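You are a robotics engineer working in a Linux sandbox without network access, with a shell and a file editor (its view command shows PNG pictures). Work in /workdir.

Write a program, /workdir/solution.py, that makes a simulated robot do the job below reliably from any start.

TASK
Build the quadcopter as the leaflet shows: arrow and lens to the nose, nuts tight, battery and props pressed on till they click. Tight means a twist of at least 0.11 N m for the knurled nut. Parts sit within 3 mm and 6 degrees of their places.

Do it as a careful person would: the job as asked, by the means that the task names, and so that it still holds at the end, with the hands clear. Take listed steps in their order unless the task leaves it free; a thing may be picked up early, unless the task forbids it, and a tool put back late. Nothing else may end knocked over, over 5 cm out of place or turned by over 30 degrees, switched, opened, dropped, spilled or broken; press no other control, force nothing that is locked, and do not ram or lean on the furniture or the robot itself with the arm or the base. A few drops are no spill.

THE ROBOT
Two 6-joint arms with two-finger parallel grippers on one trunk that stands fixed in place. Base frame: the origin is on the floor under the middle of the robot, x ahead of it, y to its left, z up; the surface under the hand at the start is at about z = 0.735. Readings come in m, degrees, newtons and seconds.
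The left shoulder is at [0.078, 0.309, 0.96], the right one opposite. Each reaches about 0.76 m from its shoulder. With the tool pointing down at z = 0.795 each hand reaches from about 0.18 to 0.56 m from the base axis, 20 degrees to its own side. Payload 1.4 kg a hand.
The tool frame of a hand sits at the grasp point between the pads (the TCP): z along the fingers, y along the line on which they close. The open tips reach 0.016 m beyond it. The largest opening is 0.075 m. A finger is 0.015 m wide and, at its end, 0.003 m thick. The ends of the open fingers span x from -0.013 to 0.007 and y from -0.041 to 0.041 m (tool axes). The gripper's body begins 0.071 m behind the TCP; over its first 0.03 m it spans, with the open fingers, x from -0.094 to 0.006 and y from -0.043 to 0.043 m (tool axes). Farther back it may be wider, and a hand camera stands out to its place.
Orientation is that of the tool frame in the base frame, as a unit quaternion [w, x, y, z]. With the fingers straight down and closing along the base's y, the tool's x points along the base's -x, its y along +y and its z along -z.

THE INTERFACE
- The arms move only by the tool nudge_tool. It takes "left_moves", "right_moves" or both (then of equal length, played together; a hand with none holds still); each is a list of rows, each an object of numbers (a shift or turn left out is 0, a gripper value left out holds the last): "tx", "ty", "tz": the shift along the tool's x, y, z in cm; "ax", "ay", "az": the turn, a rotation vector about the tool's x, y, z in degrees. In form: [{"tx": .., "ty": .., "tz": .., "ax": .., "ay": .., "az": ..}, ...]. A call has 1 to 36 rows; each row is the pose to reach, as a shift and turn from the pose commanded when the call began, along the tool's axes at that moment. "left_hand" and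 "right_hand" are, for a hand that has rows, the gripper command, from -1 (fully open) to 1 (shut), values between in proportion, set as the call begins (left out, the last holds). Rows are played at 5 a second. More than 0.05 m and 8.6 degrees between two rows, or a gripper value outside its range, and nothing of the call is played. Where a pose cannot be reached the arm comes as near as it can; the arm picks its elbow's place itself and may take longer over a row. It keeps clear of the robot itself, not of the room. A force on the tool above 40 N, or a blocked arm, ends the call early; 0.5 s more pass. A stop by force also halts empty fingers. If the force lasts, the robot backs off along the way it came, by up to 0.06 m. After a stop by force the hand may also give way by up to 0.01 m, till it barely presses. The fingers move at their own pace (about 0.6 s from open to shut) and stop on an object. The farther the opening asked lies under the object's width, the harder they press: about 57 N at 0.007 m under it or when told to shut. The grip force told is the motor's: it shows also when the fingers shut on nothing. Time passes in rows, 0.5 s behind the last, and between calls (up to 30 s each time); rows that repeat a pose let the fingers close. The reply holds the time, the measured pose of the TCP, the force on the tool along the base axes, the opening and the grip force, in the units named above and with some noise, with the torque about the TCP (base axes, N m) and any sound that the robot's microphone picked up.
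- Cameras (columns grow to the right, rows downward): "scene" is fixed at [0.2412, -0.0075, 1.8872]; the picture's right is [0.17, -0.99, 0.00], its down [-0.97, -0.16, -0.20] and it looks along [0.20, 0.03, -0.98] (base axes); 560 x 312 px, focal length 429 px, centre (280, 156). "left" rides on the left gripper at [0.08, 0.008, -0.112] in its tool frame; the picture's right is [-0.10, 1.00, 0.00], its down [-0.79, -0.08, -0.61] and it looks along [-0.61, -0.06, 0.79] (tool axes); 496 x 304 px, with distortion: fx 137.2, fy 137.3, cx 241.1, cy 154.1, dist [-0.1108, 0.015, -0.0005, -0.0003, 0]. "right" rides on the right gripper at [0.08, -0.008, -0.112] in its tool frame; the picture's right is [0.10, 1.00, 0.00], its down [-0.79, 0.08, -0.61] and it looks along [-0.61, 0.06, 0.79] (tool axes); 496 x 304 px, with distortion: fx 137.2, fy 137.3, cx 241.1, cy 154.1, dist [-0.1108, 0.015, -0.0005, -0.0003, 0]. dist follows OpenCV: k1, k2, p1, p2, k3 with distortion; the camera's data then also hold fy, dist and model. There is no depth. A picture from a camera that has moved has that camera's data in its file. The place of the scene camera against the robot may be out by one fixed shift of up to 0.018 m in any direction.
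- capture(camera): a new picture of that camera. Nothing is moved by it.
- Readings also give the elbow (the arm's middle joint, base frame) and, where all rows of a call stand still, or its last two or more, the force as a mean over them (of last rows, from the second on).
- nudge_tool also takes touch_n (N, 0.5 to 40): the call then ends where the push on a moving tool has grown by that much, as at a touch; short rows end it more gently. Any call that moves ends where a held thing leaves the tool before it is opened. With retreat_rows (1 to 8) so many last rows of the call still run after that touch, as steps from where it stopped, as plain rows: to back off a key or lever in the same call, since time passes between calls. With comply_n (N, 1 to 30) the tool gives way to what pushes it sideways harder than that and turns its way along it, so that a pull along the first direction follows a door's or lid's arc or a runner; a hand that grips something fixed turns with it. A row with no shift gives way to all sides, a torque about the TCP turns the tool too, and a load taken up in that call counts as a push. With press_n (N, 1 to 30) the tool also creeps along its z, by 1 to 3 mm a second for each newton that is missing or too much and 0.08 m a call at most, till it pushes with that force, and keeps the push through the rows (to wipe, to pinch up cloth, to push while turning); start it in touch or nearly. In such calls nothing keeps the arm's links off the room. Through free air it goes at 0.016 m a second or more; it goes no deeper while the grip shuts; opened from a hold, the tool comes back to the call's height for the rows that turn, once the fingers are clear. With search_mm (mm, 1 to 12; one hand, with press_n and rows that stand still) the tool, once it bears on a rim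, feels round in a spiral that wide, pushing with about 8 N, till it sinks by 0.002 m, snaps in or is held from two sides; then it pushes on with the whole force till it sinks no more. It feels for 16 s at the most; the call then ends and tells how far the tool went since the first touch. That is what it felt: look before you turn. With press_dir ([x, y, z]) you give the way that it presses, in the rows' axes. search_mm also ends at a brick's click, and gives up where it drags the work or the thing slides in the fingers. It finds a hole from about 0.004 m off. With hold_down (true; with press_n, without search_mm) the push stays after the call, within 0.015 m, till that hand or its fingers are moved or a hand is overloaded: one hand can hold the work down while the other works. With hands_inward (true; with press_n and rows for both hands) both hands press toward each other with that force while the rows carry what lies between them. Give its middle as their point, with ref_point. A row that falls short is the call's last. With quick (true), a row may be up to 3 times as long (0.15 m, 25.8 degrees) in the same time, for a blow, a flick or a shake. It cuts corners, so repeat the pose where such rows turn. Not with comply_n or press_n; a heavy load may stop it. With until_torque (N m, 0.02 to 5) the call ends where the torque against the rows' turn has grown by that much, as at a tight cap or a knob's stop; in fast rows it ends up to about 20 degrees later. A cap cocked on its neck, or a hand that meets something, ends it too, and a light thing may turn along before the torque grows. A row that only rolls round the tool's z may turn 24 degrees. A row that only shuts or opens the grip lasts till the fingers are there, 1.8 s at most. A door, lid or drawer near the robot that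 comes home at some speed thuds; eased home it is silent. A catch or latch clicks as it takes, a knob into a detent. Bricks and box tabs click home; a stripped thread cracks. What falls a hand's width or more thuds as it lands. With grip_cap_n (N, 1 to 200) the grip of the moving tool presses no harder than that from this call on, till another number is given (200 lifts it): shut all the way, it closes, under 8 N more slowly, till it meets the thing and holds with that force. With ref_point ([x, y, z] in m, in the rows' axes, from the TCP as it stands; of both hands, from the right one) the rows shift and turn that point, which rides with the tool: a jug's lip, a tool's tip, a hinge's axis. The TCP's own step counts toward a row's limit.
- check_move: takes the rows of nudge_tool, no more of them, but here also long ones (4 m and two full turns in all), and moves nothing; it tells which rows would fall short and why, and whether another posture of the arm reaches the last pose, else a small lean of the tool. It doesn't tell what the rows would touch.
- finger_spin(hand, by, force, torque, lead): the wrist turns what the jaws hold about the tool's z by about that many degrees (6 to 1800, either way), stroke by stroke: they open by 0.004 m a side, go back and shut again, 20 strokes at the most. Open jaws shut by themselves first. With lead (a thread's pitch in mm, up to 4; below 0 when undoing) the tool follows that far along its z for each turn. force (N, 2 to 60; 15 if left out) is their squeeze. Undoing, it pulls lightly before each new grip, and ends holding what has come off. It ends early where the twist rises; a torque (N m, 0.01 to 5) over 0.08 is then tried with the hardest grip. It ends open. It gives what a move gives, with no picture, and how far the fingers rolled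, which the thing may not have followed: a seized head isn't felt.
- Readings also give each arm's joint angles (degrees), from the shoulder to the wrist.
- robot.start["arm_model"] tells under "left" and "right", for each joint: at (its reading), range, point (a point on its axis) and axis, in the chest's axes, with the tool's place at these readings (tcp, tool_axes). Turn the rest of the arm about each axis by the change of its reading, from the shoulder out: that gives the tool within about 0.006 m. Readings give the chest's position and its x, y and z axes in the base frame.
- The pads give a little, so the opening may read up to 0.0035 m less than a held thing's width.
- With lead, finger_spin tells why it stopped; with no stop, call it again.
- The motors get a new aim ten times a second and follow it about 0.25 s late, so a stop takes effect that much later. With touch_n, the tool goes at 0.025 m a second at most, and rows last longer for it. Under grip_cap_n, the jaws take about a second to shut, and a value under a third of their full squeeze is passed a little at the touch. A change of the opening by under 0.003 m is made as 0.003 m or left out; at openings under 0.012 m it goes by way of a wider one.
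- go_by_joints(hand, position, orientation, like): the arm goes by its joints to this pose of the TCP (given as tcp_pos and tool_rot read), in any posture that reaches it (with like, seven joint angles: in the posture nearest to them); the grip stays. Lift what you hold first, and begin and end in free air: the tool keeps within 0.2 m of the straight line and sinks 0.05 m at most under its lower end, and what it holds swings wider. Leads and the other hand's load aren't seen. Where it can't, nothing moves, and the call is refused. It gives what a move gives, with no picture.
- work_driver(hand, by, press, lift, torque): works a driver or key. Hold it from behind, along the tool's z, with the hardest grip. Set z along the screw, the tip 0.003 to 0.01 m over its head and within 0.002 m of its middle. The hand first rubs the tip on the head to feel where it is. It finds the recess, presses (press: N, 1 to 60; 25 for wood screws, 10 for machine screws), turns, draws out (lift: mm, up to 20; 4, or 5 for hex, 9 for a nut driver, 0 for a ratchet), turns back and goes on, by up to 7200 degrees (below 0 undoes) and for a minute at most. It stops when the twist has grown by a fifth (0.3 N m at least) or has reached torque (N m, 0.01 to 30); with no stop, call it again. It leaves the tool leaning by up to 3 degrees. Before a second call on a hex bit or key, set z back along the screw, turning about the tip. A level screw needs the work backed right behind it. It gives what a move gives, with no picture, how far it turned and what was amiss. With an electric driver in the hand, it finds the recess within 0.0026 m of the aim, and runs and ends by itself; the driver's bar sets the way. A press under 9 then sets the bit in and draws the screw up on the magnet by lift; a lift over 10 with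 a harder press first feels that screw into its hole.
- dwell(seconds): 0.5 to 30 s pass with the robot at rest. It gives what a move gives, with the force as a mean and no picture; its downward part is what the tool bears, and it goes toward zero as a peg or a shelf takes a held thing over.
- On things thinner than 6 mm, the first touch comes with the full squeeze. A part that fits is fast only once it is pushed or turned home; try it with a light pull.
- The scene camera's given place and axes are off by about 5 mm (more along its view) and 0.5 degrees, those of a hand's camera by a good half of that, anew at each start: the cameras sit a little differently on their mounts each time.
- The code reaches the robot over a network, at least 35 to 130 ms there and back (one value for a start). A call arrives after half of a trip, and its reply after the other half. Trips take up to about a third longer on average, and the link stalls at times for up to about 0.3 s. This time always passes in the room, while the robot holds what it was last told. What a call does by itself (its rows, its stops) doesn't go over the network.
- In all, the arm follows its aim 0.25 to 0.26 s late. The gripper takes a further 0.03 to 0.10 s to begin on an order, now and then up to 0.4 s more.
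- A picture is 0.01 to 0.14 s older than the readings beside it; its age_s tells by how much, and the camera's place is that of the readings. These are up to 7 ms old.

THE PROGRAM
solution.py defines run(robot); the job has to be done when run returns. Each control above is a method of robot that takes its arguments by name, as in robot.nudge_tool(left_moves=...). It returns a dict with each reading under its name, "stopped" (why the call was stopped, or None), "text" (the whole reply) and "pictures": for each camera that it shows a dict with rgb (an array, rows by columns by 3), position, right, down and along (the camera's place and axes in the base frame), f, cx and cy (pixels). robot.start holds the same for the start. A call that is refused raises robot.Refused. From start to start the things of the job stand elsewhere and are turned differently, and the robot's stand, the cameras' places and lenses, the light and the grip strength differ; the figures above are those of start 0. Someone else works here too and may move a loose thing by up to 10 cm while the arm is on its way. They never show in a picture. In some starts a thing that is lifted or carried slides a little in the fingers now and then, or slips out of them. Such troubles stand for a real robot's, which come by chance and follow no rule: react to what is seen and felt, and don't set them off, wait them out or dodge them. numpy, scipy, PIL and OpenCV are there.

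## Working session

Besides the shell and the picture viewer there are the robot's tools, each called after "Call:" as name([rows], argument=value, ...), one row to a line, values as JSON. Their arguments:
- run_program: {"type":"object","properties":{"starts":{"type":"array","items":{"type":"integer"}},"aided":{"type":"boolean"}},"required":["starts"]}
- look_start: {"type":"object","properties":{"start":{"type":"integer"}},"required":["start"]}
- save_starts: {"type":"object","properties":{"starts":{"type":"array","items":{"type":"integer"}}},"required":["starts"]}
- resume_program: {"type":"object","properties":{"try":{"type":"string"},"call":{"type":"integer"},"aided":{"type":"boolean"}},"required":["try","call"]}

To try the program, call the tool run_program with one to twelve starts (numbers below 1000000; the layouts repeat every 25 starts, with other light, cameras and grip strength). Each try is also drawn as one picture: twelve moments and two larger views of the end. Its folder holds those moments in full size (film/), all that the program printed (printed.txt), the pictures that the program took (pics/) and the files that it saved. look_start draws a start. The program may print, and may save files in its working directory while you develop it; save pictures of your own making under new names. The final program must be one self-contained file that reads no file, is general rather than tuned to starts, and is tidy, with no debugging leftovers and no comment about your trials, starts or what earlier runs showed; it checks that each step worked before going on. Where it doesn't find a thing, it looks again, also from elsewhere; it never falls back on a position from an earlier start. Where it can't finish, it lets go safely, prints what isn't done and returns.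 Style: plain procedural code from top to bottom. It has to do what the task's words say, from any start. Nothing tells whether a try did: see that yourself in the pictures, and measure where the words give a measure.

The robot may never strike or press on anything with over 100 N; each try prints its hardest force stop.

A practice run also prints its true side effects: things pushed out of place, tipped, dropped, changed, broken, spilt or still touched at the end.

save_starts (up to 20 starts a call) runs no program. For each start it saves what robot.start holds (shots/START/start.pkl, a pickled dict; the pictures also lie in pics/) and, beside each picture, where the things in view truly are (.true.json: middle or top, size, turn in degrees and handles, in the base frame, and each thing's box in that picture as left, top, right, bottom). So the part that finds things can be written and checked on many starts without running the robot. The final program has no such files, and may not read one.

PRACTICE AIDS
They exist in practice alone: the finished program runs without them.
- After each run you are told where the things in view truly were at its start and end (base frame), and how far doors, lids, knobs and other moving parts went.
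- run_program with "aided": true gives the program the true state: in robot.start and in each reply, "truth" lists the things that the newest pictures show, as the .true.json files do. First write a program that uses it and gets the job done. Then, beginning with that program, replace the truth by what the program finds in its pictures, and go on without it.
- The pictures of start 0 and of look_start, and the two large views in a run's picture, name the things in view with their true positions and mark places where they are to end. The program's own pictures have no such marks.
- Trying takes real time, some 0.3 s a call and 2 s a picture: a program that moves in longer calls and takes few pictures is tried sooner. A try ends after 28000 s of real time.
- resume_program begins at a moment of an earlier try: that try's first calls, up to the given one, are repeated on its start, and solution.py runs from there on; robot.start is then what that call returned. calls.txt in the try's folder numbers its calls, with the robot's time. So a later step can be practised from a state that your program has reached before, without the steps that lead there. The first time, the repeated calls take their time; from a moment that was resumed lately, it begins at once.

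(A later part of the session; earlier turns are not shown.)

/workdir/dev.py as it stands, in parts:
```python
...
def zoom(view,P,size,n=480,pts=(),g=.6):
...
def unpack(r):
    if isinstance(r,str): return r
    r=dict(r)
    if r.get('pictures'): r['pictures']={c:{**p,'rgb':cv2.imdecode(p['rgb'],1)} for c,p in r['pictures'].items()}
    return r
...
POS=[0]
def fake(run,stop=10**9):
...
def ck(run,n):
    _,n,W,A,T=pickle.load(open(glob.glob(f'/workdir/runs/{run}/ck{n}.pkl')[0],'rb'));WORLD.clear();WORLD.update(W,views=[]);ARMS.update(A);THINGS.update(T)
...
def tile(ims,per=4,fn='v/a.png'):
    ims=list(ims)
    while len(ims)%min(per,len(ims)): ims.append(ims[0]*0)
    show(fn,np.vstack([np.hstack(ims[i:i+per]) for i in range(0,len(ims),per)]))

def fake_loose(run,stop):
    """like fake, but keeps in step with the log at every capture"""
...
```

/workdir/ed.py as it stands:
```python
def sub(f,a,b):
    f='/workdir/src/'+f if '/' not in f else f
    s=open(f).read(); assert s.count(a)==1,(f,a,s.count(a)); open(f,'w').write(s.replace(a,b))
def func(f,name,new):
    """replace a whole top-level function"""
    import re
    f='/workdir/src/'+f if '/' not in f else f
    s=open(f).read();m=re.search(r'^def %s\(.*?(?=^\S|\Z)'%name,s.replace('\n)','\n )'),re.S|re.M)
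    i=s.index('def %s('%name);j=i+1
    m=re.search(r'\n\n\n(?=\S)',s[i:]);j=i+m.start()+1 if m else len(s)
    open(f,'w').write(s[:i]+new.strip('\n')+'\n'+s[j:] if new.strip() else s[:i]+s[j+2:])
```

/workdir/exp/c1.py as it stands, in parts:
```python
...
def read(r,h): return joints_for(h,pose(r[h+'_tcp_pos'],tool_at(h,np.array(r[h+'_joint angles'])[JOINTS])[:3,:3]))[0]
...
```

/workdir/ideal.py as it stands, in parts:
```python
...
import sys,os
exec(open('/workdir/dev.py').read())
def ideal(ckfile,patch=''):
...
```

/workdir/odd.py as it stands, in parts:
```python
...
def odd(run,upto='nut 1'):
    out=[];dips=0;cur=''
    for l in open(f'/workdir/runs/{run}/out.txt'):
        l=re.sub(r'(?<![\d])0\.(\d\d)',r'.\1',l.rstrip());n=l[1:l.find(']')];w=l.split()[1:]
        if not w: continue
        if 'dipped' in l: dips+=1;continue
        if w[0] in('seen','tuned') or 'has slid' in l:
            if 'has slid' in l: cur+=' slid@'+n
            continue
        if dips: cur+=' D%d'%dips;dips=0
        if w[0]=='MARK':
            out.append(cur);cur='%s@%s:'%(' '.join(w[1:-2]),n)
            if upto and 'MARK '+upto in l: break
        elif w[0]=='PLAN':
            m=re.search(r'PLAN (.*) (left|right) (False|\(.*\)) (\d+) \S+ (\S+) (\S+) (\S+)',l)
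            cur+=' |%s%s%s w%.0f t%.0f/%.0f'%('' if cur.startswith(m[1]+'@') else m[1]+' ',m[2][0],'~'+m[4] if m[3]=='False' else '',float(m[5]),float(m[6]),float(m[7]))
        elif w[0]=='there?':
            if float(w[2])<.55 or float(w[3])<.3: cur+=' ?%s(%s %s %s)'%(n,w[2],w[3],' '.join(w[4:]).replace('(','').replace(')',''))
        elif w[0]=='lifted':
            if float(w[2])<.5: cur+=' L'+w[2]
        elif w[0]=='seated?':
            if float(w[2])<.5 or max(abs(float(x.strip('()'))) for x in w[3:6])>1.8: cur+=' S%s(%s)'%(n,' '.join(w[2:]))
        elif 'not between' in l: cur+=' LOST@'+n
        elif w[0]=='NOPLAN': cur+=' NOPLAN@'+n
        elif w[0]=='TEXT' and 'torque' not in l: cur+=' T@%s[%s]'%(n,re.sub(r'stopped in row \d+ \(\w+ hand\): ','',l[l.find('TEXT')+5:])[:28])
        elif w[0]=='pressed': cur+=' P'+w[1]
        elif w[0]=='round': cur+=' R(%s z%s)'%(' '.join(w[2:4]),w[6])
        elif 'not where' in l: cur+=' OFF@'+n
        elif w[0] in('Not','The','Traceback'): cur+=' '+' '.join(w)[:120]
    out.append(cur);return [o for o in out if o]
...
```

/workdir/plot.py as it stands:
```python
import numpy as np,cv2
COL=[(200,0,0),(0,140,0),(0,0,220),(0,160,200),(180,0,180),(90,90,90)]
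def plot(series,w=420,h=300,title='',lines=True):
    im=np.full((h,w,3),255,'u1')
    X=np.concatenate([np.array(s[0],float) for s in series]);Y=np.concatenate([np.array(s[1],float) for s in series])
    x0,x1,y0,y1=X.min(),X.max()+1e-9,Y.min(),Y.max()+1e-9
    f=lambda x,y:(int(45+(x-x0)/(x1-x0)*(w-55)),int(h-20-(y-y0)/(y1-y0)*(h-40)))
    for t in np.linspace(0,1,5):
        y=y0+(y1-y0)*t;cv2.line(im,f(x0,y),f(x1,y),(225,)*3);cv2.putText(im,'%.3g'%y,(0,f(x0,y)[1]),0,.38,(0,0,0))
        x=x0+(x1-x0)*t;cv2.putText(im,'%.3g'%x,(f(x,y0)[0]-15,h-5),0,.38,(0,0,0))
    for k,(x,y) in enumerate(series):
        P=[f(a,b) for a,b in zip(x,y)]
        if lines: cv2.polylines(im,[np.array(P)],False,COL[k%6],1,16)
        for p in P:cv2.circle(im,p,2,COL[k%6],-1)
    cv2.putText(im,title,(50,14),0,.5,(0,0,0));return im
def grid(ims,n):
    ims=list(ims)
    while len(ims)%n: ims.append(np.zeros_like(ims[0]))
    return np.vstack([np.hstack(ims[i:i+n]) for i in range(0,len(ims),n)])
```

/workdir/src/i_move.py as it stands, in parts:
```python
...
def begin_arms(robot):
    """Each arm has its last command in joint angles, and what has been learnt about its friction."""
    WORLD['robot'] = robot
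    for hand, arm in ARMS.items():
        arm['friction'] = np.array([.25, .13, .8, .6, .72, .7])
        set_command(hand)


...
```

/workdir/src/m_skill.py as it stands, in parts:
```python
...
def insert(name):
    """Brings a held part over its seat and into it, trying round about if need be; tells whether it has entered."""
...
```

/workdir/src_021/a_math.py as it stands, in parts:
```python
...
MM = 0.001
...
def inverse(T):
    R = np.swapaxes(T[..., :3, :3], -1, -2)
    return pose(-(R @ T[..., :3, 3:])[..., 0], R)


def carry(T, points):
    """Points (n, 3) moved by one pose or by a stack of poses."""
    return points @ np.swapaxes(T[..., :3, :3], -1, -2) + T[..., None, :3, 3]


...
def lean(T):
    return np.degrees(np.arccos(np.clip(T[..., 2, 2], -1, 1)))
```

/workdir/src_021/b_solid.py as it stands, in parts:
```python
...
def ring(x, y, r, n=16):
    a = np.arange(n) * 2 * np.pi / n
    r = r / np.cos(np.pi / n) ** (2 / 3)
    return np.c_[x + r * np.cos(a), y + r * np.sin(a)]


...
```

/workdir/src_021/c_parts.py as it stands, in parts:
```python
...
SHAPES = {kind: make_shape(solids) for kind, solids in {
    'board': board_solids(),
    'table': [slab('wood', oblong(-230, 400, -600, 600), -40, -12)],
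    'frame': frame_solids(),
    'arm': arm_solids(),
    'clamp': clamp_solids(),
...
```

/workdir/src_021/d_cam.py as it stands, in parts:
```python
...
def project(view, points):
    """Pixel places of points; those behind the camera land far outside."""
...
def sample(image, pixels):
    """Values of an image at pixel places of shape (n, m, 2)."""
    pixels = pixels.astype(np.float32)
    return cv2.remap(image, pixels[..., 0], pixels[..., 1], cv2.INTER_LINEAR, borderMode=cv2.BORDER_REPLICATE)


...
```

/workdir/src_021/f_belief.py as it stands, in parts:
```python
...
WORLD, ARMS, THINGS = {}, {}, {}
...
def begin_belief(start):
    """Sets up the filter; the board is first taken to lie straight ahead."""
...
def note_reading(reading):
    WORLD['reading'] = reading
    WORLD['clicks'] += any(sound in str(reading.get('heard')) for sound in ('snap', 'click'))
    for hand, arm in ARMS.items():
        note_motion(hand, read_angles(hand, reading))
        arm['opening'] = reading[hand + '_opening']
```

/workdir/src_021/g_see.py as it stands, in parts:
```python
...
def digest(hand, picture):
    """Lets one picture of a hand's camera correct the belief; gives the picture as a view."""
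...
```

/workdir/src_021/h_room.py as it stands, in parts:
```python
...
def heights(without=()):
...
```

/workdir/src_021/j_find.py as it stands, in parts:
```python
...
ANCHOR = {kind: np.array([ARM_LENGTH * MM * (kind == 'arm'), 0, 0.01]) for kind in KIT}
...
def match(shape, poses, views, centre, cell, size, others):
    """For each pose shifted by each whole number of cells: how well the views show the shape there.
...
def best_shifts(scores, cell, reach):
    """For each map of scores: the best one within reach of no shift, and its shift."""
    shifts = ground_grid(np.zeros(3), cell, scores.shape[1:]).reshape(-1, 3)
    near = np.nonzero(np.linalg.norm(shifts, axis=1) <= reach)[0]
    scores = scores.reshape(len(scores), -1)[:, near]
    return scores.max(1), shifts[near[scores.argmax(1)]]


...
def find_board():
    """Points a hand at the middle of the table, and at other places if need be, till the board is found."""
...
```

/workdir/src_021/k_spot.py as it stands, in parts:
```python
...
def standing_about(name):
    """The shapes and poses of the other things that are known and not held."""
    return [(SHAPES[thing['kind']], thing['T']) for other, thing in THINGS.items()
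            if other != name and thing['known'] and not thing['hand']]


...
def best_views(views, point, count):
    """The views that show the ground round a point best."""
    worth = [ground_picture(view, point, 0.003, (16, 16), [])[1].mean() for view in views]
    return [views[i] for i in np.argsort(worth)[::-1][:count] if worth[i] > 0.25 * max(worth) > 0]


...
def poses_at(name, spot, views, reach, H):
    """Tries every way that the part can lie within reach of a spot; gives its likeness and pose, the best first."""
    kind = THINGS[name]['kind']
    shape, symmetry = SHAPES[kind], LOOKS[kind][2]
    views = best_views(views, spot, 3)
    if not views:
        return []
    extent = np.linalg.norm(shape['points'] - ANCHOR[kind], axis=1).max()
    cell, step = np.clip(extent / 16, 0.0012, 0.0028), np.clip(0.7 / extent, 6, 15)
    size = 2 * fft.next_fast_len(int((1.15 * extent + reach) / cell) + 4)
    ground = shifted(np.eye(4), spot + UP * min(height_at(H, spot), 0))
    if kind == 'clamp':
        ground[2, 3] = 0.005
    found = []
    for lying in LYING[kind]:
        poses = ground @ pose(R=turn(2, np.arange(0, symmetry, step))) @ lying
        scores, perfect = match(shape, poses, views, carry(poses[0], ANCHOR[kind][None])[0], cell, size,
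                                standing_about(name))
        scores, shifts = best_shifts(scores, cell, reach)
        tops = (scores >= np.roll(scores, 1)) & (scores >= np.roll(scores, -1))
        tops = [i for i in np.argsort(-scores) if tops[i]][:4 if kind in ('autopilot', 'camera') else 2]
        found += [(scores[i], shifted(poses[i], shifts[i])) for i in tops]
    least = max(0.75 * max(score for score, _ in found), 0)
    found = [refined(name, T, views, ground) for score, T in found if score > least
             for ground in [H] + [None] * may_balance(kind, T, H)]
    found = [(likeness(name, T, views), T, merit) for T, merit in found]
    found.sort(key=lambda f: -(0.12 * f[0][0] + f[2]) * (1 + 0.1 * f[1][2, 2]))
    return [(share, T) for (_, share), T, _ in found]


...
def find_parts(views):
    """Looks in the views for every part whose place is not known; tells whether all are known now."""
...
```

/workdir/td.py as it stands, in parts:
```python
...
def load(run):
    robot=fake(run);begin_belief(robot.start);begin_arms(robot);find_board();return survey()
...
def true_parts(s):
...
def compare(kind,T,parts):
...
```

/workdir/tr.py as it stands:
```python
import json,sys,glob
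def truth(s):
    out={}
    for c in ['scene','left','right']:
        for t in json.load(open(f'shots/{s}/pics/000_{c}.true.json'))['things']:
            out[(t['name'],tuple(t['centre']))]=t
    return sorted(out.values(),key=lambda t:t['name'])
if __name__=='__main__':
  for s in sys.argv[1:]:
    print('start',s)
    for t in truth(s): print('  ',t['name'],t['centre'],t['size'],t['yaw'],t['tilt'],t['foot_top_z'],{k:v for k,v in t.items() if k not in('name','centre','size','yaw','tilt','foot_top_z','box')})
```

```bash
cd /workdir && kill -- -$(cat /tmp/bash_jobs.1000/b715d454fa57/pid); cat > /tmp/nutviews.py <<'EOF'
exec(open('/workdir/dev.py').read())
say=print
def print(*a): pass
ims=[];out=[]
for s in range(100,108):
    run='021_start%d'%s;L=open(f'runs/{run}/out.txt').read().splitlines();log=fake(run).log
    marks=[(int(l[1:l.index(']')]),l.split('MARK ')[1].split(' t=')[0]) for l in L if 'MARK nut' in l]
    for n,name in marks:
        ck(run,n);i=n
        while log[i][0]!='capture':
            if not isinstance(log[i][2],str): note_reading(log[i][2])
            i+=1
        hand=log[i][1]['camera'];v=digest(hand,unpack(log[i][2])['pictures'][hand])
        T=THINGS[name]['T'];out.append((s,n,name,v,copy.deepcopy(({k:x for k,x in WORLD.items() if k not in('bare','views')},ARMS,THINGS))))
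        ims.append(zoom(v,T[:3,3]+T[:3,2]*.006,.045,160));cv2.putText(ims[-1],'%d %s %d'%(s,name[-1],lean(T)),(2,12),0,.45,(255,255,0),1)
pickle.dump(out,open('nutviews.pkl','wb'));tile(ims,8)
EOF
timeout 500 python3 /tmp/nutviews.py 2>&1 | tail; for s in 7 9 19; do python3 tr.py $s | grep -i nut; done
```

```text
   knurled nut [0.333, -0.193, 0.753] [0.017, 0.017, 0.012] 125.0 0 [0.747, 0.759] {}
   knurled nut [0.295, -0.032, 0.753] [0.017, 0.017, 0.012] -150.0 0 [0.747, 0.759] {}
   knurled nut [0.285, -0.577, 0.743] [0.017, 0.017, 0.012] 0.0 90 [0.732, 0.754] {}
   knurled nut [0.271, -0.323, 0.753] [0.017, 0.017, 0.012] 178.0 0 [0.747, 0.759] {}
   knurled nut [0.398, -0.061, 0.753] [0.017, 0.017, 0.012] 169.0 0 [0.747, 0.759] {}
   knurled nut [0.345, -0.044, 0.743] [0.017, 0.017, 0.012] -102.0 90 [0.732, 0.754] {}
   knurled nut [0.368, 0.015, 0.753] [0.017, 0.017, 0.012] -91.0 0 [0.747, 0.759] {}
   knurled nut [0.388, -0.135, 0.753] [0.017, 0.017, 0.012] -168.0 0 [0.747, 0.759] {}
   knurled nut [0.396, -0.063, 0.753] [0.017, 0.017, 0.012] -45.0 0 [0.747, 0.759] {}
   knurled nut [0.454, -0.28, 0.753] [0.017, 0.017, 0.012] 3.0 0 [0.747, 0.759] {}
   knurled nut [0.3, -0.175, 0.743] [0.017, 0.017, 0.012] -89.0 90 [0.732, 0.754] {}
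   knurled nut [0.341, -0.136, 0.753] [0.017, 0.017, 0.012] -45.0 0 [0.747, 0.759] {}
```

View /workdir/v/a.png

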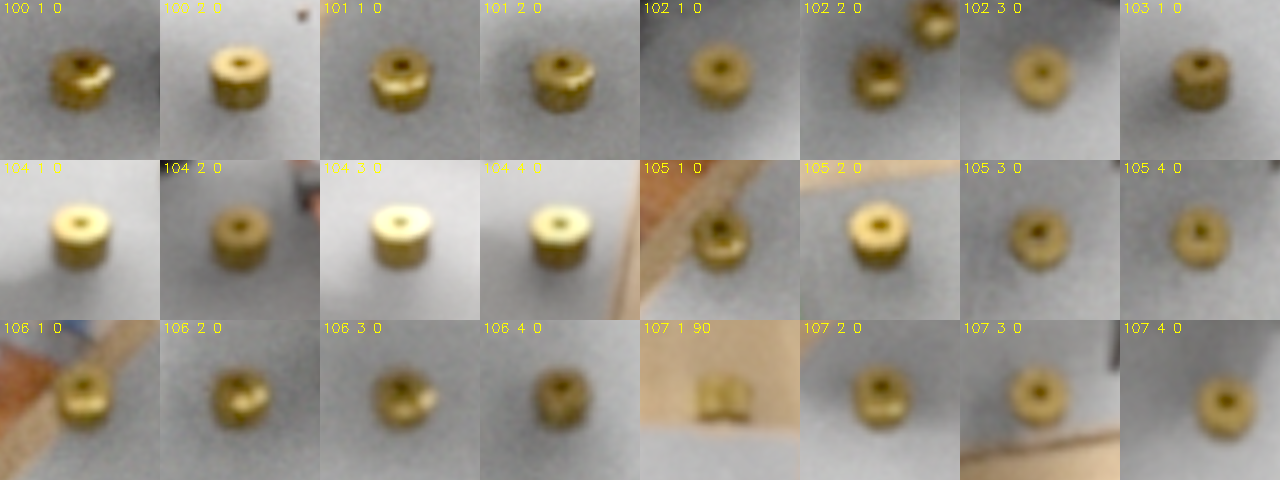

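```bash
cd /workdir && cat > /tmp/e2.py <<'EOF'
exec(open('/workdir/ed.py').read())
func('k_spot.py','likeness','''
def hole_shows(view, T):
    """By what share the middle of a nut's nearer end face is darker than the face round it."""
    height = 12 * (carry(inverse(T), view['T'][None, :3, 3])[0, 2] > 0.006)
    spots = np.mgrid[-1:2, -1:2].reshape(2, -1).T[:, None] + np.r_[[(0, 0)], ring(0, 0, 5.3, 8)]
    level = sample(view['image'], project(view, carry(T, np.insert(spots, 2, height, -1) * MM)))[..., :2].mean(-1)
    return np.clip(1 - level[:, 0] / (np.percentile(level[:, 1:], 25, axis=1) + 0.01), 0, 0.25).max()


def likeness(name, T, views):
    """How well the views show the part at T: the score, and its share of a perfect one."""
    shape = SHAPES[THINGS[name]['kind']]
    middle, cell = carry(T, shape['middle'][None])[0], 0.0012
    size, score, whole = fft.next_fast_len(int(2.6 * shape['radius'] / cell) + 16), 0, 3
    for view in views:
        scores, (perfect,) = match(shape, [T], [view], middle, cell, size + size % 2, standing_about(name))
        own = best_shifts(scores, cell, 0.0018)[0][0]
        score += own * (1 + 2 * hole_shows(view, T) if THINGS[name]['kind'] == 'nut' else 1)
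        whole += perfect
    return score, score / whole
''')
EOF
python3 /tmp/e2.py; cat > /tmp/nv2.py <<'EOF'
exec(open('/workdir/dev.py').read())
say=print
def print(*a): pass
for s,n,name,v,(W,A,Th) in pickle.load(open('nutviews.pkl','rb')):
    WORLD.clear();WORLD.update(W,views=[]);ARMS.update(A);THINGS.update(Th);T=THINGS[name]['T']
    f=poses_at(name,carry(T,ANCHOR['nut'][None])[0]*[1,1,0],[v],.012,heights([name]))
    say(s,name,'lean %.0f share %.2f like %.2f hole %.2f |'%(lean(T),v['fits'][name][1],likeness(name,T,[v])[1],hole_shows(v,T)),' '.join('%.0f:%.2f/%.2f'%(lean(F),sh,hole_shows(v,F)) for sh,F in f))
EOF
timeout 500 python3 /tmp/nv2.py
```

```text
100 nut 1 lean 0 share 0.78 like 0.80 hole 0.25 | 0:0.82/0.25 0:0.82/0.25 90:0.61/0.10 90:0.60/0.03
100 nut 2 lean 0 share 0.65 like 0.85 hole 0.25 | 0:0.86/0.25 0:0.86/0.25 90:0.60/0.08 89:0.89/0.25
101 nut 1 lean 0 share 0.92 like 0.94 hole 0.25 | 0:0.95/0.25 0:0.95/0.25 90:0.73/0.07 90:0.67/0.00
101 nut 2 lean 0 share 0.74 like 0.90 hole 0.25 | 0:0.90/0.25 0:0.90/0.25 90:0.78/0.16 90:0.59/0.01
102 nut 1 lean 0 share 0.57 like 0.72 hole 0.25 | 0:0.74/0.25 0:0.74/0.25 90:0.72/0.17 90:0.73/0.12
102 nut 2 lean 0 share 0.67 like 0.63 hole 0.25 | 0:0.62/0.25 0:0.62/0.25 90:0.40/0.01 90:0.55/0.00
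102 nut 3 lean 0 share 0.50 like 0.68 hole 0.25 | 0:0.68/0.25 0:0.68/0.25 90:0.58/0.12 90:0.55/0.00
103 nut 1 lean 0 share 0.98 like 0.80 hole 0.25 | 0:0.81/0.25 0:0.81/0.25 91:0.81/0.15 90:0.53/0.01
104 nut 1 lean 0 share 0.65 like 0.72 hole 0.25 | 0:0.73/0.25 0:0.73/0.25 90:0.69/0.19 90:0.67/0.15
104 nut 2 lean 0 share 0.77 like 0.73 hole 0.25 | 0:0.76/0.25 0:0.76/0.25 90:0.63/0.11 90:0.70/0.14
104 nut 3 lean 0 share 0.61 like 0.48 hole 0.25 | 0:0.49/0.25 0:0.49/0.25 90:0.49/0.23 90:0.34/0.11
104 nut 4 lean 0 share 0.51 like 0.59 hole 0.25 | 0:0.59/0.25 0:0.59/0.25 90:0.63/0.24 90:0.51/0.12
105 nut 1 lean 0 share 0.85 like 0.87 hole 0.25 | 0:0.88/0.25 0:0.88/0.25 90:0.68/0.00 90:0.59/0.00
105 nut 2 lean 0 share 0.56 like 0.90 hole 0.25 | 0:0.88/0.25 0:0.88/0.25 90:0.64/0.00 90:0.75/0.08
105 nut 3 lean 0 share 1.00 like 0.73 hole 0.25 | 0:0.73/0.25 0:0.73/0.25 90:0.54/0.00 90:0.53/0.00
105 nut 4 lean 0 share 0.99 like 0.74 hole 0.25 | 0:0.72/0.25 0:0.72/0.25 90:0.55/0.00 90:0.56/0.00
106 nut 1 lean 0 share 0.40 like 0.81 hole 0.25 | 0:0.81/0.25 0:0.81/0.25 90:0.59/0.00 90:0.58/0.03
106 nut 2 lean 0 share 0.70 like 0.76 hole 0.25 | 0:0.75/0.25 0:0.75/0.25 90:0.75/0.10 90:0.51/0.00
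106 nut 3 lean 0 share 0.60 like 0.61 hole 0.25 | 0:0.60/0.25 0:0.60/0.25 90:0.54/0.04 90:0.39/0.00
106 nut 4 lean 0 share 0.83 like 0.60 hole 0.25 | 0:0.60/0.25 0:0.60/0.25 90:0.51/0.15 90:0.63/0.11
107 nut 1 lean 91 share 0.64 like 0.71 hole 0.25 | 90:0.61/0.14 0:0.45/0.10 0:0.44/0.09 90:0.50/0.00
107 nut 2 lean 0 share 0.89 like 0.74 hole 0.25 | 0:0.74/0.25 0:0.74/0.25 90:0.71/0.16 90:0.62/0.00
107 nut 3 lean 0 share 0.75 like 0.64 hole 0.25 | 0:0.61/0.25 0:0.61/0.25 90:0.48/0.02 90:0.49/0.02
107 nut 4 lean 0 share 0.06 like 0.14 hole 0.02 | 0:0.68/0.25 0:0.68/0.25 90:0.54/0.04 90:0.58/0.03
```

```bash
cd /workdir && cat td.py; ls runs | grep 011 | tr '\n' ' '; ls t*.py
```

```text
exec(open("dev.py").read())
import tr,re
MS=pickle.load(open('MS.pkl','rb'))
def load(run):
    robot=fake(run);begin_belief(robot.start);begin_arms(robot);find_board();return survey()
RUNS=['010_start0','010_start21']+['011_start%d'%i for i in range(1,13)]
NAME={'arm':'motor arm','clamp':'arm clamp plate','driver':'motor driver board','camera':'nose camera','autopilot':'autopilot board','deck':'top deck','nut':'knurled nut','battery':'clip-in battery','green prop':'green push-on prop','orange prop':'orange push-on prop'}
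def true_parts(s):
    F=np.r_[MS[s%25][:2],.747];out=[]
    for s2 in (s%25,s%25+25):
        if s2>29: continue
        for t in tr.truth(s2):
            k=[k for k in NAME if NAME[k]==t['name']]
            c=np.array(t['centre'])-F
            if k and not any(o[0]==k[0] and np.linalg.norm(o[1]-c)<.01 for o in out): out.append((k[0],c,t['yaw']+90*(k[0] in('autopilot','camera','deck','battery')),t['tilt']))
    return out
def compare(kind,T,parts):
    c=carry(T,SHAPES[kind]['middle'][None])[0]
    ps=[p for p in parts if p[0]==kind]
    if not ps: return '--'
    p=min(ps,key=lambda p:np.linalg.norm(p[1]-c))
    if np.linalg.norm(p[1]-c)>.03: return '--'
    sym={'nut':1,'driver':90,'clamp':90,'battery':180,'green prop':180,'orange prop':180}.get(kind,360)
    return 'd=%s yaw %.0f tilt %.0f/%d'%(np.round((c-p[1])*1e3,1),(heading(T[:3,0])-p[2]+sym/2)%sym-sym/2,lean(T),p[3])
011_start1 011_start10 011_start11 011_start12 011_start2 011_start3 011_start4 011_start5 011_start6 011_start7 011_start8 011_start9 t.py
t2.py
t3.py
td.py
tp.py
tr.py
```

```bash
cd /workdir && cat > /tmp/e3.py <<'EOF'
exec(open('/workdir/ed.py').read())
func('k_spot.py','hole_shows','''
def hole_shows(view, T):
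    """By what share the middle of an upright nut's top is darker than the face round it."""
    spots = np.mgrid[-1:2, -1:2].reshape(2, -1).T[:, None] + np.r_[[(0, 0)], ring(0, 0, 5.3, 8)]
    level = sample(view['image'], project(view, carry(T, np.insert(spots, 2, 12, -1) * MM)))[..., :2].mean(-1)
    return np.clip(1 - level[:, 0] / (np.percentile(level[:, 1:], 25, axis=1) + 0.01), 0, 0.25).max()
''')
sub('k_spot.py',"""if THINGS[name]['kind'] == 'nut' else 1)""","""if THINGS[name]['kind'] == 'nut' and lean(T) < 30 else 1)""")
EOF
python3 /tmp/e3.py; cat > ts.py <<'EOF'
# survey test: ts.py RUN... ; replays the pictures of the survey with the current code and compares with the truth
exec(open('td.py').read())
say=print
def print(*a): pass
def load2(run):
    robot=fake_loose(run,10**9);robot.note=note_reading;begin_belief(robot.start);WORLD.pop('bare',0);begin_arms(robot);assert find_board()
    views=[];log=robot.log;last=None
    for i in range(POS[0],len(log)):
        n,k,r=log[i]
        if n=='capture':
            h=k['camera'];views.append(digest(h,unpack(r)['pictures'][h]))
            if len(views)==16: break
        elif not isinstance(r,str): note_reading(r)
    return views
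if __name__=='__main__':
  for run in sys.argv[2:]:
    s=int(run.split('start')[1]);t0=time.time();views=load2(run);find_parts(views);parts=true_parts(s)
    pickle.dump((WORLD['stand'],{n:(t['T'],t['known']) for n,t in THINGS.items()},{h:a['errors'] for h,a in ARMS.items()}),open('found%d.pkl'%(s%25),'wb'))
    say('==',run,len(views),'%.0f s'%(time.time()-t0))
    for n,t in THINGS.items():
        if re.search(sys.argv[1],n):
            bv=best_views(views,t['T'][:3,3],3)
            say('  ',n,t['known'] and compare(t['kind'],t['T'],parts),'%.2f'%likeness(n,t['T'],bv)[1] if t['known'] else '',[round(float(hole_shows(v,t['T'])),2) for v in bv] if 'nut' in n else '')
EOF
(timeout 550 python3 ts.py nut 011_start9 011_start7 > /tmp/o1.txt 2>&1 &  timeout 550 python3 ts.py 'nut|prop' 021_start107 021_start104 > /tmp/o2.txt 2>&1; wait); cat /tmp/o1.txt /tmp/o2.txt
```

```text
== 011_start9 16 22 s
   nut 1 d=[0.3 0.3 0. ] yaw 0 tilt 0/0 0.88 [0.25, 0.25, 0.25]
   nut 2 d=[0.1 0.4 0. ] yaw 0 tilt 0/0 0.89 [0.25, 0.25, 0.25]
   nut 3 d=[-0.3  0.6  0. ] yaw 0 tilt 0/0 0.82 [0.25, 0.25, 0.25]
   nut 4 d=[ 1.   0.9 -2. ] yaw 0 tilt 0/90 0.45 [0.09, 0.25, 0.25]
== 011_start7 16 22 s
   nut 1 d=[-0.3 -0.3  0. ] yaw 0 tilt 0/0 0.73 [0.25, 0.25, 0.25]
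   nut 2 d=[-0.3  0.2  0. ] yaw 0 tilt 0/0 0.68 [0.25, 0.25, 0.25]
   nut 3 d=[-0.3 -0.3  0. ] yaw -0 tilt 0/0 0.62 [0.25, 0.25, 0.08]
   nut 4 d=[-1.1 -1.5  0.2] yaw 0 tilt 90/90 0.43 [0.0, 0.0]
== 021_start107 16 25 s
   nut 1 d=[-0.1 -0.1  0. ] yaw 0 tilt 0/0 0.55 [0.25, 0.25, 0.25]
   nut 2 d=[-0.8 -1.3  0.2] yaw 0 tilt 90/90 0.46 [0.09, 0.0]
   nut 3 d=[-0.  -0.9  0. ] yaw -0 tilt 0/0 0.39 [0.25, 0.25, 0.0]
   nut 4 d=[-0.3 -0.2  0. ] yaw 0 tilt 0/0 0.36 [0.25, 0.25, 0.25]
   green prop 1 -- 0.65 
   green prop 2 d=[-0.1 -0.9  0.5] yaw -0 tilt 88/90 0.38 
   orange prop 1 -- 0.33 
   orange prop 2 False  
== 021_start104 16 22 s
   nut 1 d=[-0.4 -0.1  0. ] yaw 0 tilt 0/0 0.59 [0.25, 0.25, 0.21]
   nut 2 -- 0.63 [0.25, 0.25, 0.21]
   nut 3 d=[-0.1  0.5  0. ] yaw -0 tilt 0/0 0.63 [0.25, 0.25, 0.16]
   nut 4 -- 0.38 [0.25, 0.25, 0.24]
   green prop 1 d=[-0.9 -0.2  0. ] yaw -0 tilt 1/0 0.61 
   green prop 2 d=[-0.8  0.1  0.2] yaw -0 tilt 91/90 0.45 
   orange prop 1 d=[-1.4  1.4  0.1] yaw -2 tilt 167/153 0.51 
   orange prop 2 d=[-0.2 -0.3  0.5] yaw -0 tilt 90/90 0.20 
```

```bash
cd /workdir && cat > /tmp/v1.py <<'EOF'
__name__='x'
exec(open('ts.py').read())
views=load2('011_start9');find_parts(views);T=THINGS['nut 4']['T'];say(T[:3,3]*1e3)
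bv=best_views(views,T[:3,3],4)
tile([zoom(v,T[:3,3]+[0,0,.006],.06,240) for v in bv])
THINGS['nut 4']['known']=False
for sh,F in poses_at('nut 4',T[:3,3]*[1,1,0],views,.012,heights()): say(round(sh,2),round(lean(F)),F[:3,3]*1e3,[round(float(hole_shows(v,F)),2) for v in bv])
EOF
timeout 300 python3 /tmp/v1.py
```

```text
[-228.98  -23.09  -12.  ]
0.45 0 [-229.48  -23.09  -11.86] [0.08, 0.25, 0.25, 0.17]
0.42 0 [-229.53  -23.09  -11.86] [0.0, 0.25, 0.25, 0.17]
0.48 90 [-235.1   -22.71   -3.79] [0.0, 0.02, 0.0, 0.0]
0.42 90 [-230.37  -16.15   -4.05] [0.0, 0.0, 0.0, 0.18]
```

View /workdir/v/a.png

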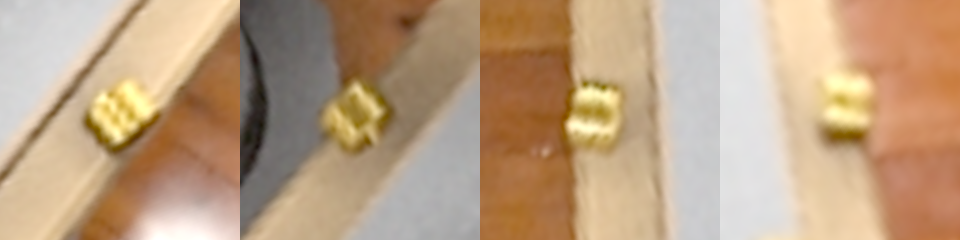

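```bash
cd /workdir && cat > /tmp/e3.py <<'EOF'
exec(open('/workdir/ed.py').read())
sub('k_spot.py',"""(np.percentile(level[:, 1:], 25, axis=1) + 0.01)""","""(level[:, 1:].min(1) + 0.01)""")
sub('k_spot.py',"""ring(0, 0, 5.3, 8)]""","""ring(0, 0, 4.8, 12)]""")
EOF
python3 /tmp/e3.py; (timeout 300 python3 /tmp/v1.py > /tmp/o1.txt & timeout 500 python3 /tmp/nv2.py > /tmp/o2.txt; wait); cat /tmp/o1.txt /tmp/o2.txt
```

```text
[-228.97  -23.08  -12.  ]
0.38 0 [-229.26  -23.07  -11.83] [0.0, 0.13, 0.14, 0.12]
0.4 0 [-229.27  -23.07  -11.83] [0.0, 0.15, 0.18, 0.1]
0.48 90 [-235.11  -22.71   -3.8 ] [0.0, 0.0, 0.0, 0.0]
0.42 90 [-230.35  -16.15   -4.05] [0.0, 0.0, 0.0, 0.11]
100 nut 1 lean 0 share 0.78 like 0.80 hole 0.25 | 0:0.82/0.25 0:0.82/0.25 90:0.51/0.25 90:0.56/0.00
100 nut 2 lean 0 share 0.65 like 0.85 hole 0.25 | 0:0.86/0.25 0:0.86/0.25 90:0.51/0.25 89:0.60/0.09
101 nut 1 lean 0 share 0.92 like 0.94 hole 0.25 | 0:0.95/0.25 0:0.95/0.25 90:0.65/0.00 90:0.67/0.00
101 nut 2 lean 0 share 0.74 like 0.90 hole 0.25 | 0:0.90/0.25 0:0.90/0.25 90:0.59/0.25 90:0.59/0.00
102 nut 1 lean 0 share 0.57 like 0.72 hole 0.25 | 0:0.74/0.25 0:0.74/0.25 90:0.59/0.00 90:0.54/0.00
102 nut 2 lean 0 share 0.67 like 0.63 hole 0.25 | 0:0.62/0.25 0:0.62/0.25 90:0.39/0.25 90:0.55/0.00
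102 nut 3 lean 0 share 0.50 like 0.68 hole 0.25 | 0:0.68/0.25 0:0.68/0.25 90:0.46/0.00 90:0.55/0.00
103 nut 1 lean 0 share 0.98 like 0.80 hole 0.25 | 0:0.81/0.25 0:0.81/0.25 91:0.63/0.00 90:0.52/0.25
104 nut 1 lean 0 share 0.65 like 0.72 hole 0.25 | 0:0.73/0.25 0:0.73/0.25 90:0.50/0.25 90:0.52/0.00
104 nut 2 lean 0 share 0.77 like 0.73 hole 0.25 | 0:0.76/0.25 0:0.76/0.25 90:0.52/0.25 90:0.55/0.00
104 nut 3 lean 0 share 0.61 like 0.48 hole 0.25 | 0:0.49/0.25 0:0.49/0.25 90:0.28/0.21 90:0.33/0.00
104 nut 4 lean 0 share 0.51 like 0.59 hole 0.25 | 0:0.59/0.25 0:0.59/0.25 90:0.41/0.25 90:0.43/0.00
105 nut 1 lean 0 share 0.85 like 0.87 hole 0.25 | 0:0.88/0.25 0:0.88/0.25 90:0.68/0.00 90:0.59/0.00
105 nut 2 lean 0 share 0.56 like 0.90 hole 0.25 | 0:0.88/0.25 0:0.88/0.25 90:0.64/0.25 90:0.64/0.00
105 nut 3 lean 0 share 1.00 like 0.73 hole 0.25 | 0:0.73/0.25 0:0.73/0.25 90:0.54/0.00 90:0.53/0.00
105 nut 4 lean 0 share 0.99 like 0.74 hole 0.25 | 0:0.72/0.25 0:0.72/0.25 90:0.55/0.00 90:0.56/0.00
106 nut 1 lean 0 share 0.40 like 0.81 hole 0.25 | 0:0.81/0.25 0:0.81/0.25 90:0.59/0.00 90:0.55/0.00
106 nut 2 lean 0 share 0.70 like 0.76 hole 0.25 | 0:0.75/0.25 0:0.75/0.25 90:0.51/0.25 90:0.63/0.00
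106 nut 3 lean 0 share 0.60 like 0.61 hole 0.25 | 0:0.60/0.25 0:0.60/0.25 90:0.50/0.00 90:0.39/0.25
106 nut 4 lean 0 share 0.83 like 0.60 hole 0.25 | 0:0.60/0.25 0:0.60/0.25 90:0.39/0.25 90:0.51/0.00
107 nut 1 lean 91 share 0.64 like 0.48 hole 0.03 | 90:0.48/0.00 0:0.38/0.00 0:0.38/0.00 90:0.50/0.00
107 nut 2 lean 0 share 0.89 like 0.74 hole 0.25 | 0:0.74/0.25 0:0.74/0.25 90:0.54/0.00 90:0.62/0.00
107 nut 3 lean 0 share 0.75 like 0.64 hole 0.25 | 0:0.61/0.25 0:0.61/0.25 90:0.46/0.00 90:0.47/0.00
107 nut 4 lean 0 share 0.06 like 0.13 hole 0.00 | 0:0.68/0.25 0:0.68/0.25 90:0.50/0.00 90:0.55/0.00
```

```bash
cd /workdir && cat > /tmp/e3.py <<'EOF'
exec(open('/workdir/ed.py').read())
sub('k_spot.py',"""return np.clip(1 - level[:, 0] / (level[:, 1:].min(1) + 0.01), 0, 0.25).max()""","""return np.clip(1 - level[:, 0] / (level[:, 1:].min(1) + 0.01), 0.1, 0.3).max()""")
sub('k_spot.py',"""(1 + 2 * hole_shows(view, T) if""","""(0.6 + 2.5 * hole_shows(view, T) if""")
sub('k_spot.py',"""-(0.12 * f[0][0] + f[2]) *""","""-(0.12 * f[0][0] + f[2] * (kind != 'nut')) *""")
EOF
python3 /tmp/e3.py; (timeout 550 python3 ts.py nut 011_start9 011_start7 021_start107 021_start102 021_start106 021_start100 > /tmp/o1.txt & timeout 500 python3 /tmp/nv2.py > /tmp/o2.txt; wait); cat /tmp/o1.txt; cut -c1-90 /tmp/o2.txt | awk 'NR%3==0'
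```

```text
== 011_start9 16 18 s
   nut 1 d=[0.3 0.3 0. ] yaw 0 tilt 0/0 0.80 [0.3, 0.3, 0.3]
   nut 2 d=[0.1 0.4 0. ] yaw 0 tilt 0/0 0.80 [0.3, 0.3, 0.3]
   nut 3 d=[-0.3  0.6  0. ] yaw 0 tilt 0/0 0.73 [0.3, 0.3, 0.3]
   nut 4 d=[0.9 0.9 0.2] yaw -0 tilt 90/90 0.48 [0.1, 0.1, 0.1]
== 011_start7 16 19 s
   nut 1 d=[-0.3 -0.3  0. ] yaw 0 tilt 0/0 0.65 [0.3, 0.27, 0.3]
   nut 2 d=[-0.3  0.2  0. ] yaw 0 tilt 0/0 0.62 [0.3, 0.3, 0.3]
   nut 3 d=[-0.3 -0.3  0. ] yaw -0 tilt 0/0 0.55 [0.3, 0.3, 0.1]
   nut 4 d=[-1.4 -0.4  0.1] yaw -0 tilt 90/90 0.44 [0.1, 0.1]
== 021_start107 16 20 s
   nut 1 d=[-0.1 -0.1  0. ] yaw 0 tilt 0/0 0.49 [0.3, 0.3, 0.3]
   nut 2 d=[-0.8 -1.3  0.2] yaw 0 tilt 90/90 0.46 [0.1, 0.1]
   nut 3 d=[-0.  -0.9  0. ] yaw -0 tilt 0/0 0.35 [0.3, 0.3, 0.1]
   nut 4 d=[-0.3 -0.2  0. ] yaw 0 tilt 0/0 0.32 [0.3, 0.3, 0.3]
== 021_start102 16 21 s
   nut 1 d=[ 0.2 -0.5  0. ] yaw -0 tilt 0/0 0.61 [0.3, 0.3, 0.3]
   nut 2 d=[-0.3 -0.4  0. ] yaw -0 tilt 0/0 0.58 [0.3, 0.3, 0.16]
   nut 3 d=[-0.7  0.1  0. ] yaw -0 tilt 0/0 0.33 [0.3, 0.29, 0.3]
   nut 4 d=[ 0.1 -0.2  0. ] yaw -0 tilt 0/0 0.29 [0.3, 0.3, 0.3]
== 021_start106 16 23 s
   nut 1 d=[-0.3  0.2  0. ] yaw 0 tilt 0/0 0.70 [0.3, 0.3, 0.3]
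   nut 2 d=[-0.1 -0.3  0. ] yaw 0 tilt 0/0 0.59 [0.3, 0.3, 0.19]
   nut 3 d=[-0.4 -0.   0. ] yaw -0 tilt 0/0 0.61 [0.3, 0.3, 0.3]
   nut 4 d=[ 0.2 -0.1  0. ] yaw 0 tilt 0/0 0.63 [0.3, 0.17, 0.3]
== 021_start100 16 20 s
   nut 1 d=[-0.  -0.1  0. ] yaw -0 tilt 0/0 0.67 [0.3, 0.3, 0.3]
   nut 2 d=[ 0.4 -0.1  0. ] yaw -0 tilt 0/0 0.73 [0.3, 0.3, 0.3]
   nut 3 d=[-0.2 -0.3  0. ] yaw 0 tilt 0/0 0.68 [0.3, 0.3, 0.3]
   nut 4 d=[0.4 0.3 0. ] yaw 0 tilt 0/0 0.72 [0.3, 0.3, 0.3]
101 nut 1 lean 0 share 0.92 like 0.85 hole 0.30 | 0:0.86/0.30 0:0.86/0.30 90:0.67/0.10 90:
102 nut 2 lean 0 share 0.67 like 0.57 hole 0.30 | 0:0.56/0.30 0:0.56/0.30 90:0.55/0.10 90:
104 nut 1 lean 0 share 0.65 like 0.65 hole 0.30 | 0:0.65/0.30 0:0.65/0.30 90:0.50/0.30 90:
104 nut 4 lean 0 share 0.51 like 0.53 hole 0.30 | 0:0.53/0.30 0:0.53/0.30 90:0.41/0.30 90:
105 nut 3 lean 0 share 1.00 like 0.66 hole 0.30 | 0:0.66/0.30 0:0.66/0.30 90:0.54/0.10 90:
106 nut 2 lean 0 share 0.70 like 0.68 hole 0.30 | 0:0.68/0.30 0:0.68/0.30 90:0.63/0.10 90:
107 nut 1 lean 91 share 0.64 like 0.48 hole 0.10 | 90:0.48/0.10 90:0.50/0.10 0:0.32/0.10 0
107 nut 4 lean 0 share 0.06 like 0.11 hole 0.10 | 0:0.62/0.30 0:0.62/0.30 90:0.55/0.10 90:
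```

```bash
cd /workdir && python3 - <<'EOF'
exec(open('/workdir/ed.py').read())
sub('k_spot.py',"""(0.6 + 2.5 * hole_shows(view, T) if""","""(0.5 + 3.3 * hole_shows(view, T) if""")
EOF
grep -E "over|seen|PLAN|pressed|seated|MARK" runs/021_start107/out.txt | awk -F'[][]' '$2>820' | cut -c1-140 | head -50; grep -hE "^\[[0-9]+\] (over| seen)" runs/021_start10*/out.txt | python3 -c "
import sys,re,numpy as np
v=[float(re.findall(r'\((\S+) (\S+) (\S+)\)',l)[1][1]) for l in sys.stdin];print(len(v),np.percentile(v,[0,1,2,5,10,25,50,75]))"
```

```text
[829] over (75 0.91 0.58) (505 0.83 124) (-2.2 4.2 30 0.04 1.5 -2.4) (48 44 76 46 89 4.7)
[831]  seen (77 0.84 1.1) (473 0.85 42) (0.00 0.00)
[843]  seen (78 0.88 0.59) (403 0.87 23) (-0.00 0.00)
[851]  seen (78 0.90 0.76) (405 0.87 13.4) (0.00 0.00)
[856]  seen (77 0.92 0.73) (408 0.86 6.4) (0.00 0.00)
[866]  seen (78 0.88 0.53) (348 0.90 10.2) (-0.00 0.00)
[878]  seen (76 0.96 0.44) (369 0.88 14.1) (-0.00 -0.00)
[890]  seen (73 0.72 13.7) (580 0.59 40) (-0.00 0.00)
[905]   pressed 10 (0.46 -9.3 3.5 -0.98 -0.47 0.10) (1.1 -1.5 9.4) 13.8
[906]   pressed 16 (-0.36 -9.9 1.5 -1.2 -0.39 0.07) (0.59 -0.83 12.8) 13.8
[907]   pressed 21 (-1.2 -10.0 0.10 -1.3 -0.10 0.01) (0.84 -0.25 18.1) 13.8
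[908]   pressed 26 (-1.7 -10.0 -4.4 -1.8 0.39 -0.01) (0.63 0.31 22) 13.8
[909]   pressed 31 (-4.5 -9.3 -6.9 -1.8 1.2 0.09) (1.5 -0.79 27) 13.8
[910]   pressed 36 (-5.8 -9.4 -13.7 -1.8 1.9 0.12) (1.4 -0.76 30) 13.8
[915] seated? 85 0.85 (9.5 -3.5 -0.04 -2.5 0.98 -6.8)
[915] PLAN orange prop 1 right (-95 95) 1 1.6 14.4 2.7 0.14
[918] PLAN orange prop 1 right (95 -95) 1 2.1 14.4 1.6 25
[920] PLAN orange prop 1 right (-95 95) 1 1.7 14.4 13.2 4.9
[926] PLAN orange prop 1 left (-95 95) 1 2.2 14.4 5.0 5.1
[934] PLAN orange prop 1 left (-95 95) 1 2.2 14.4 0.01 0.16
[937] PLAN orange prop 1 right (-95 95) 1 1.8 14.4 15.6 4.9
[944] PLAN orange prop 1 left (-95 95) 1 2.2 14.4 0.01 0.16
[985] PLAN orange prop 1 left (-95 95) 1 2.1 14.4 5.0 5.1
[1025] PLAN orange prop 1 left (-95 95) 1 2.1 14.4 5.0 5.1
[1038] PLAN orange prop 1 right False 2503 6.4 20.0 4.5 4.0
[1042] MARK end t=2494 real=5350
399 [0.15   0.1898 0.1996 0.21   0.23   0.68   0.77   0.82  ]
```

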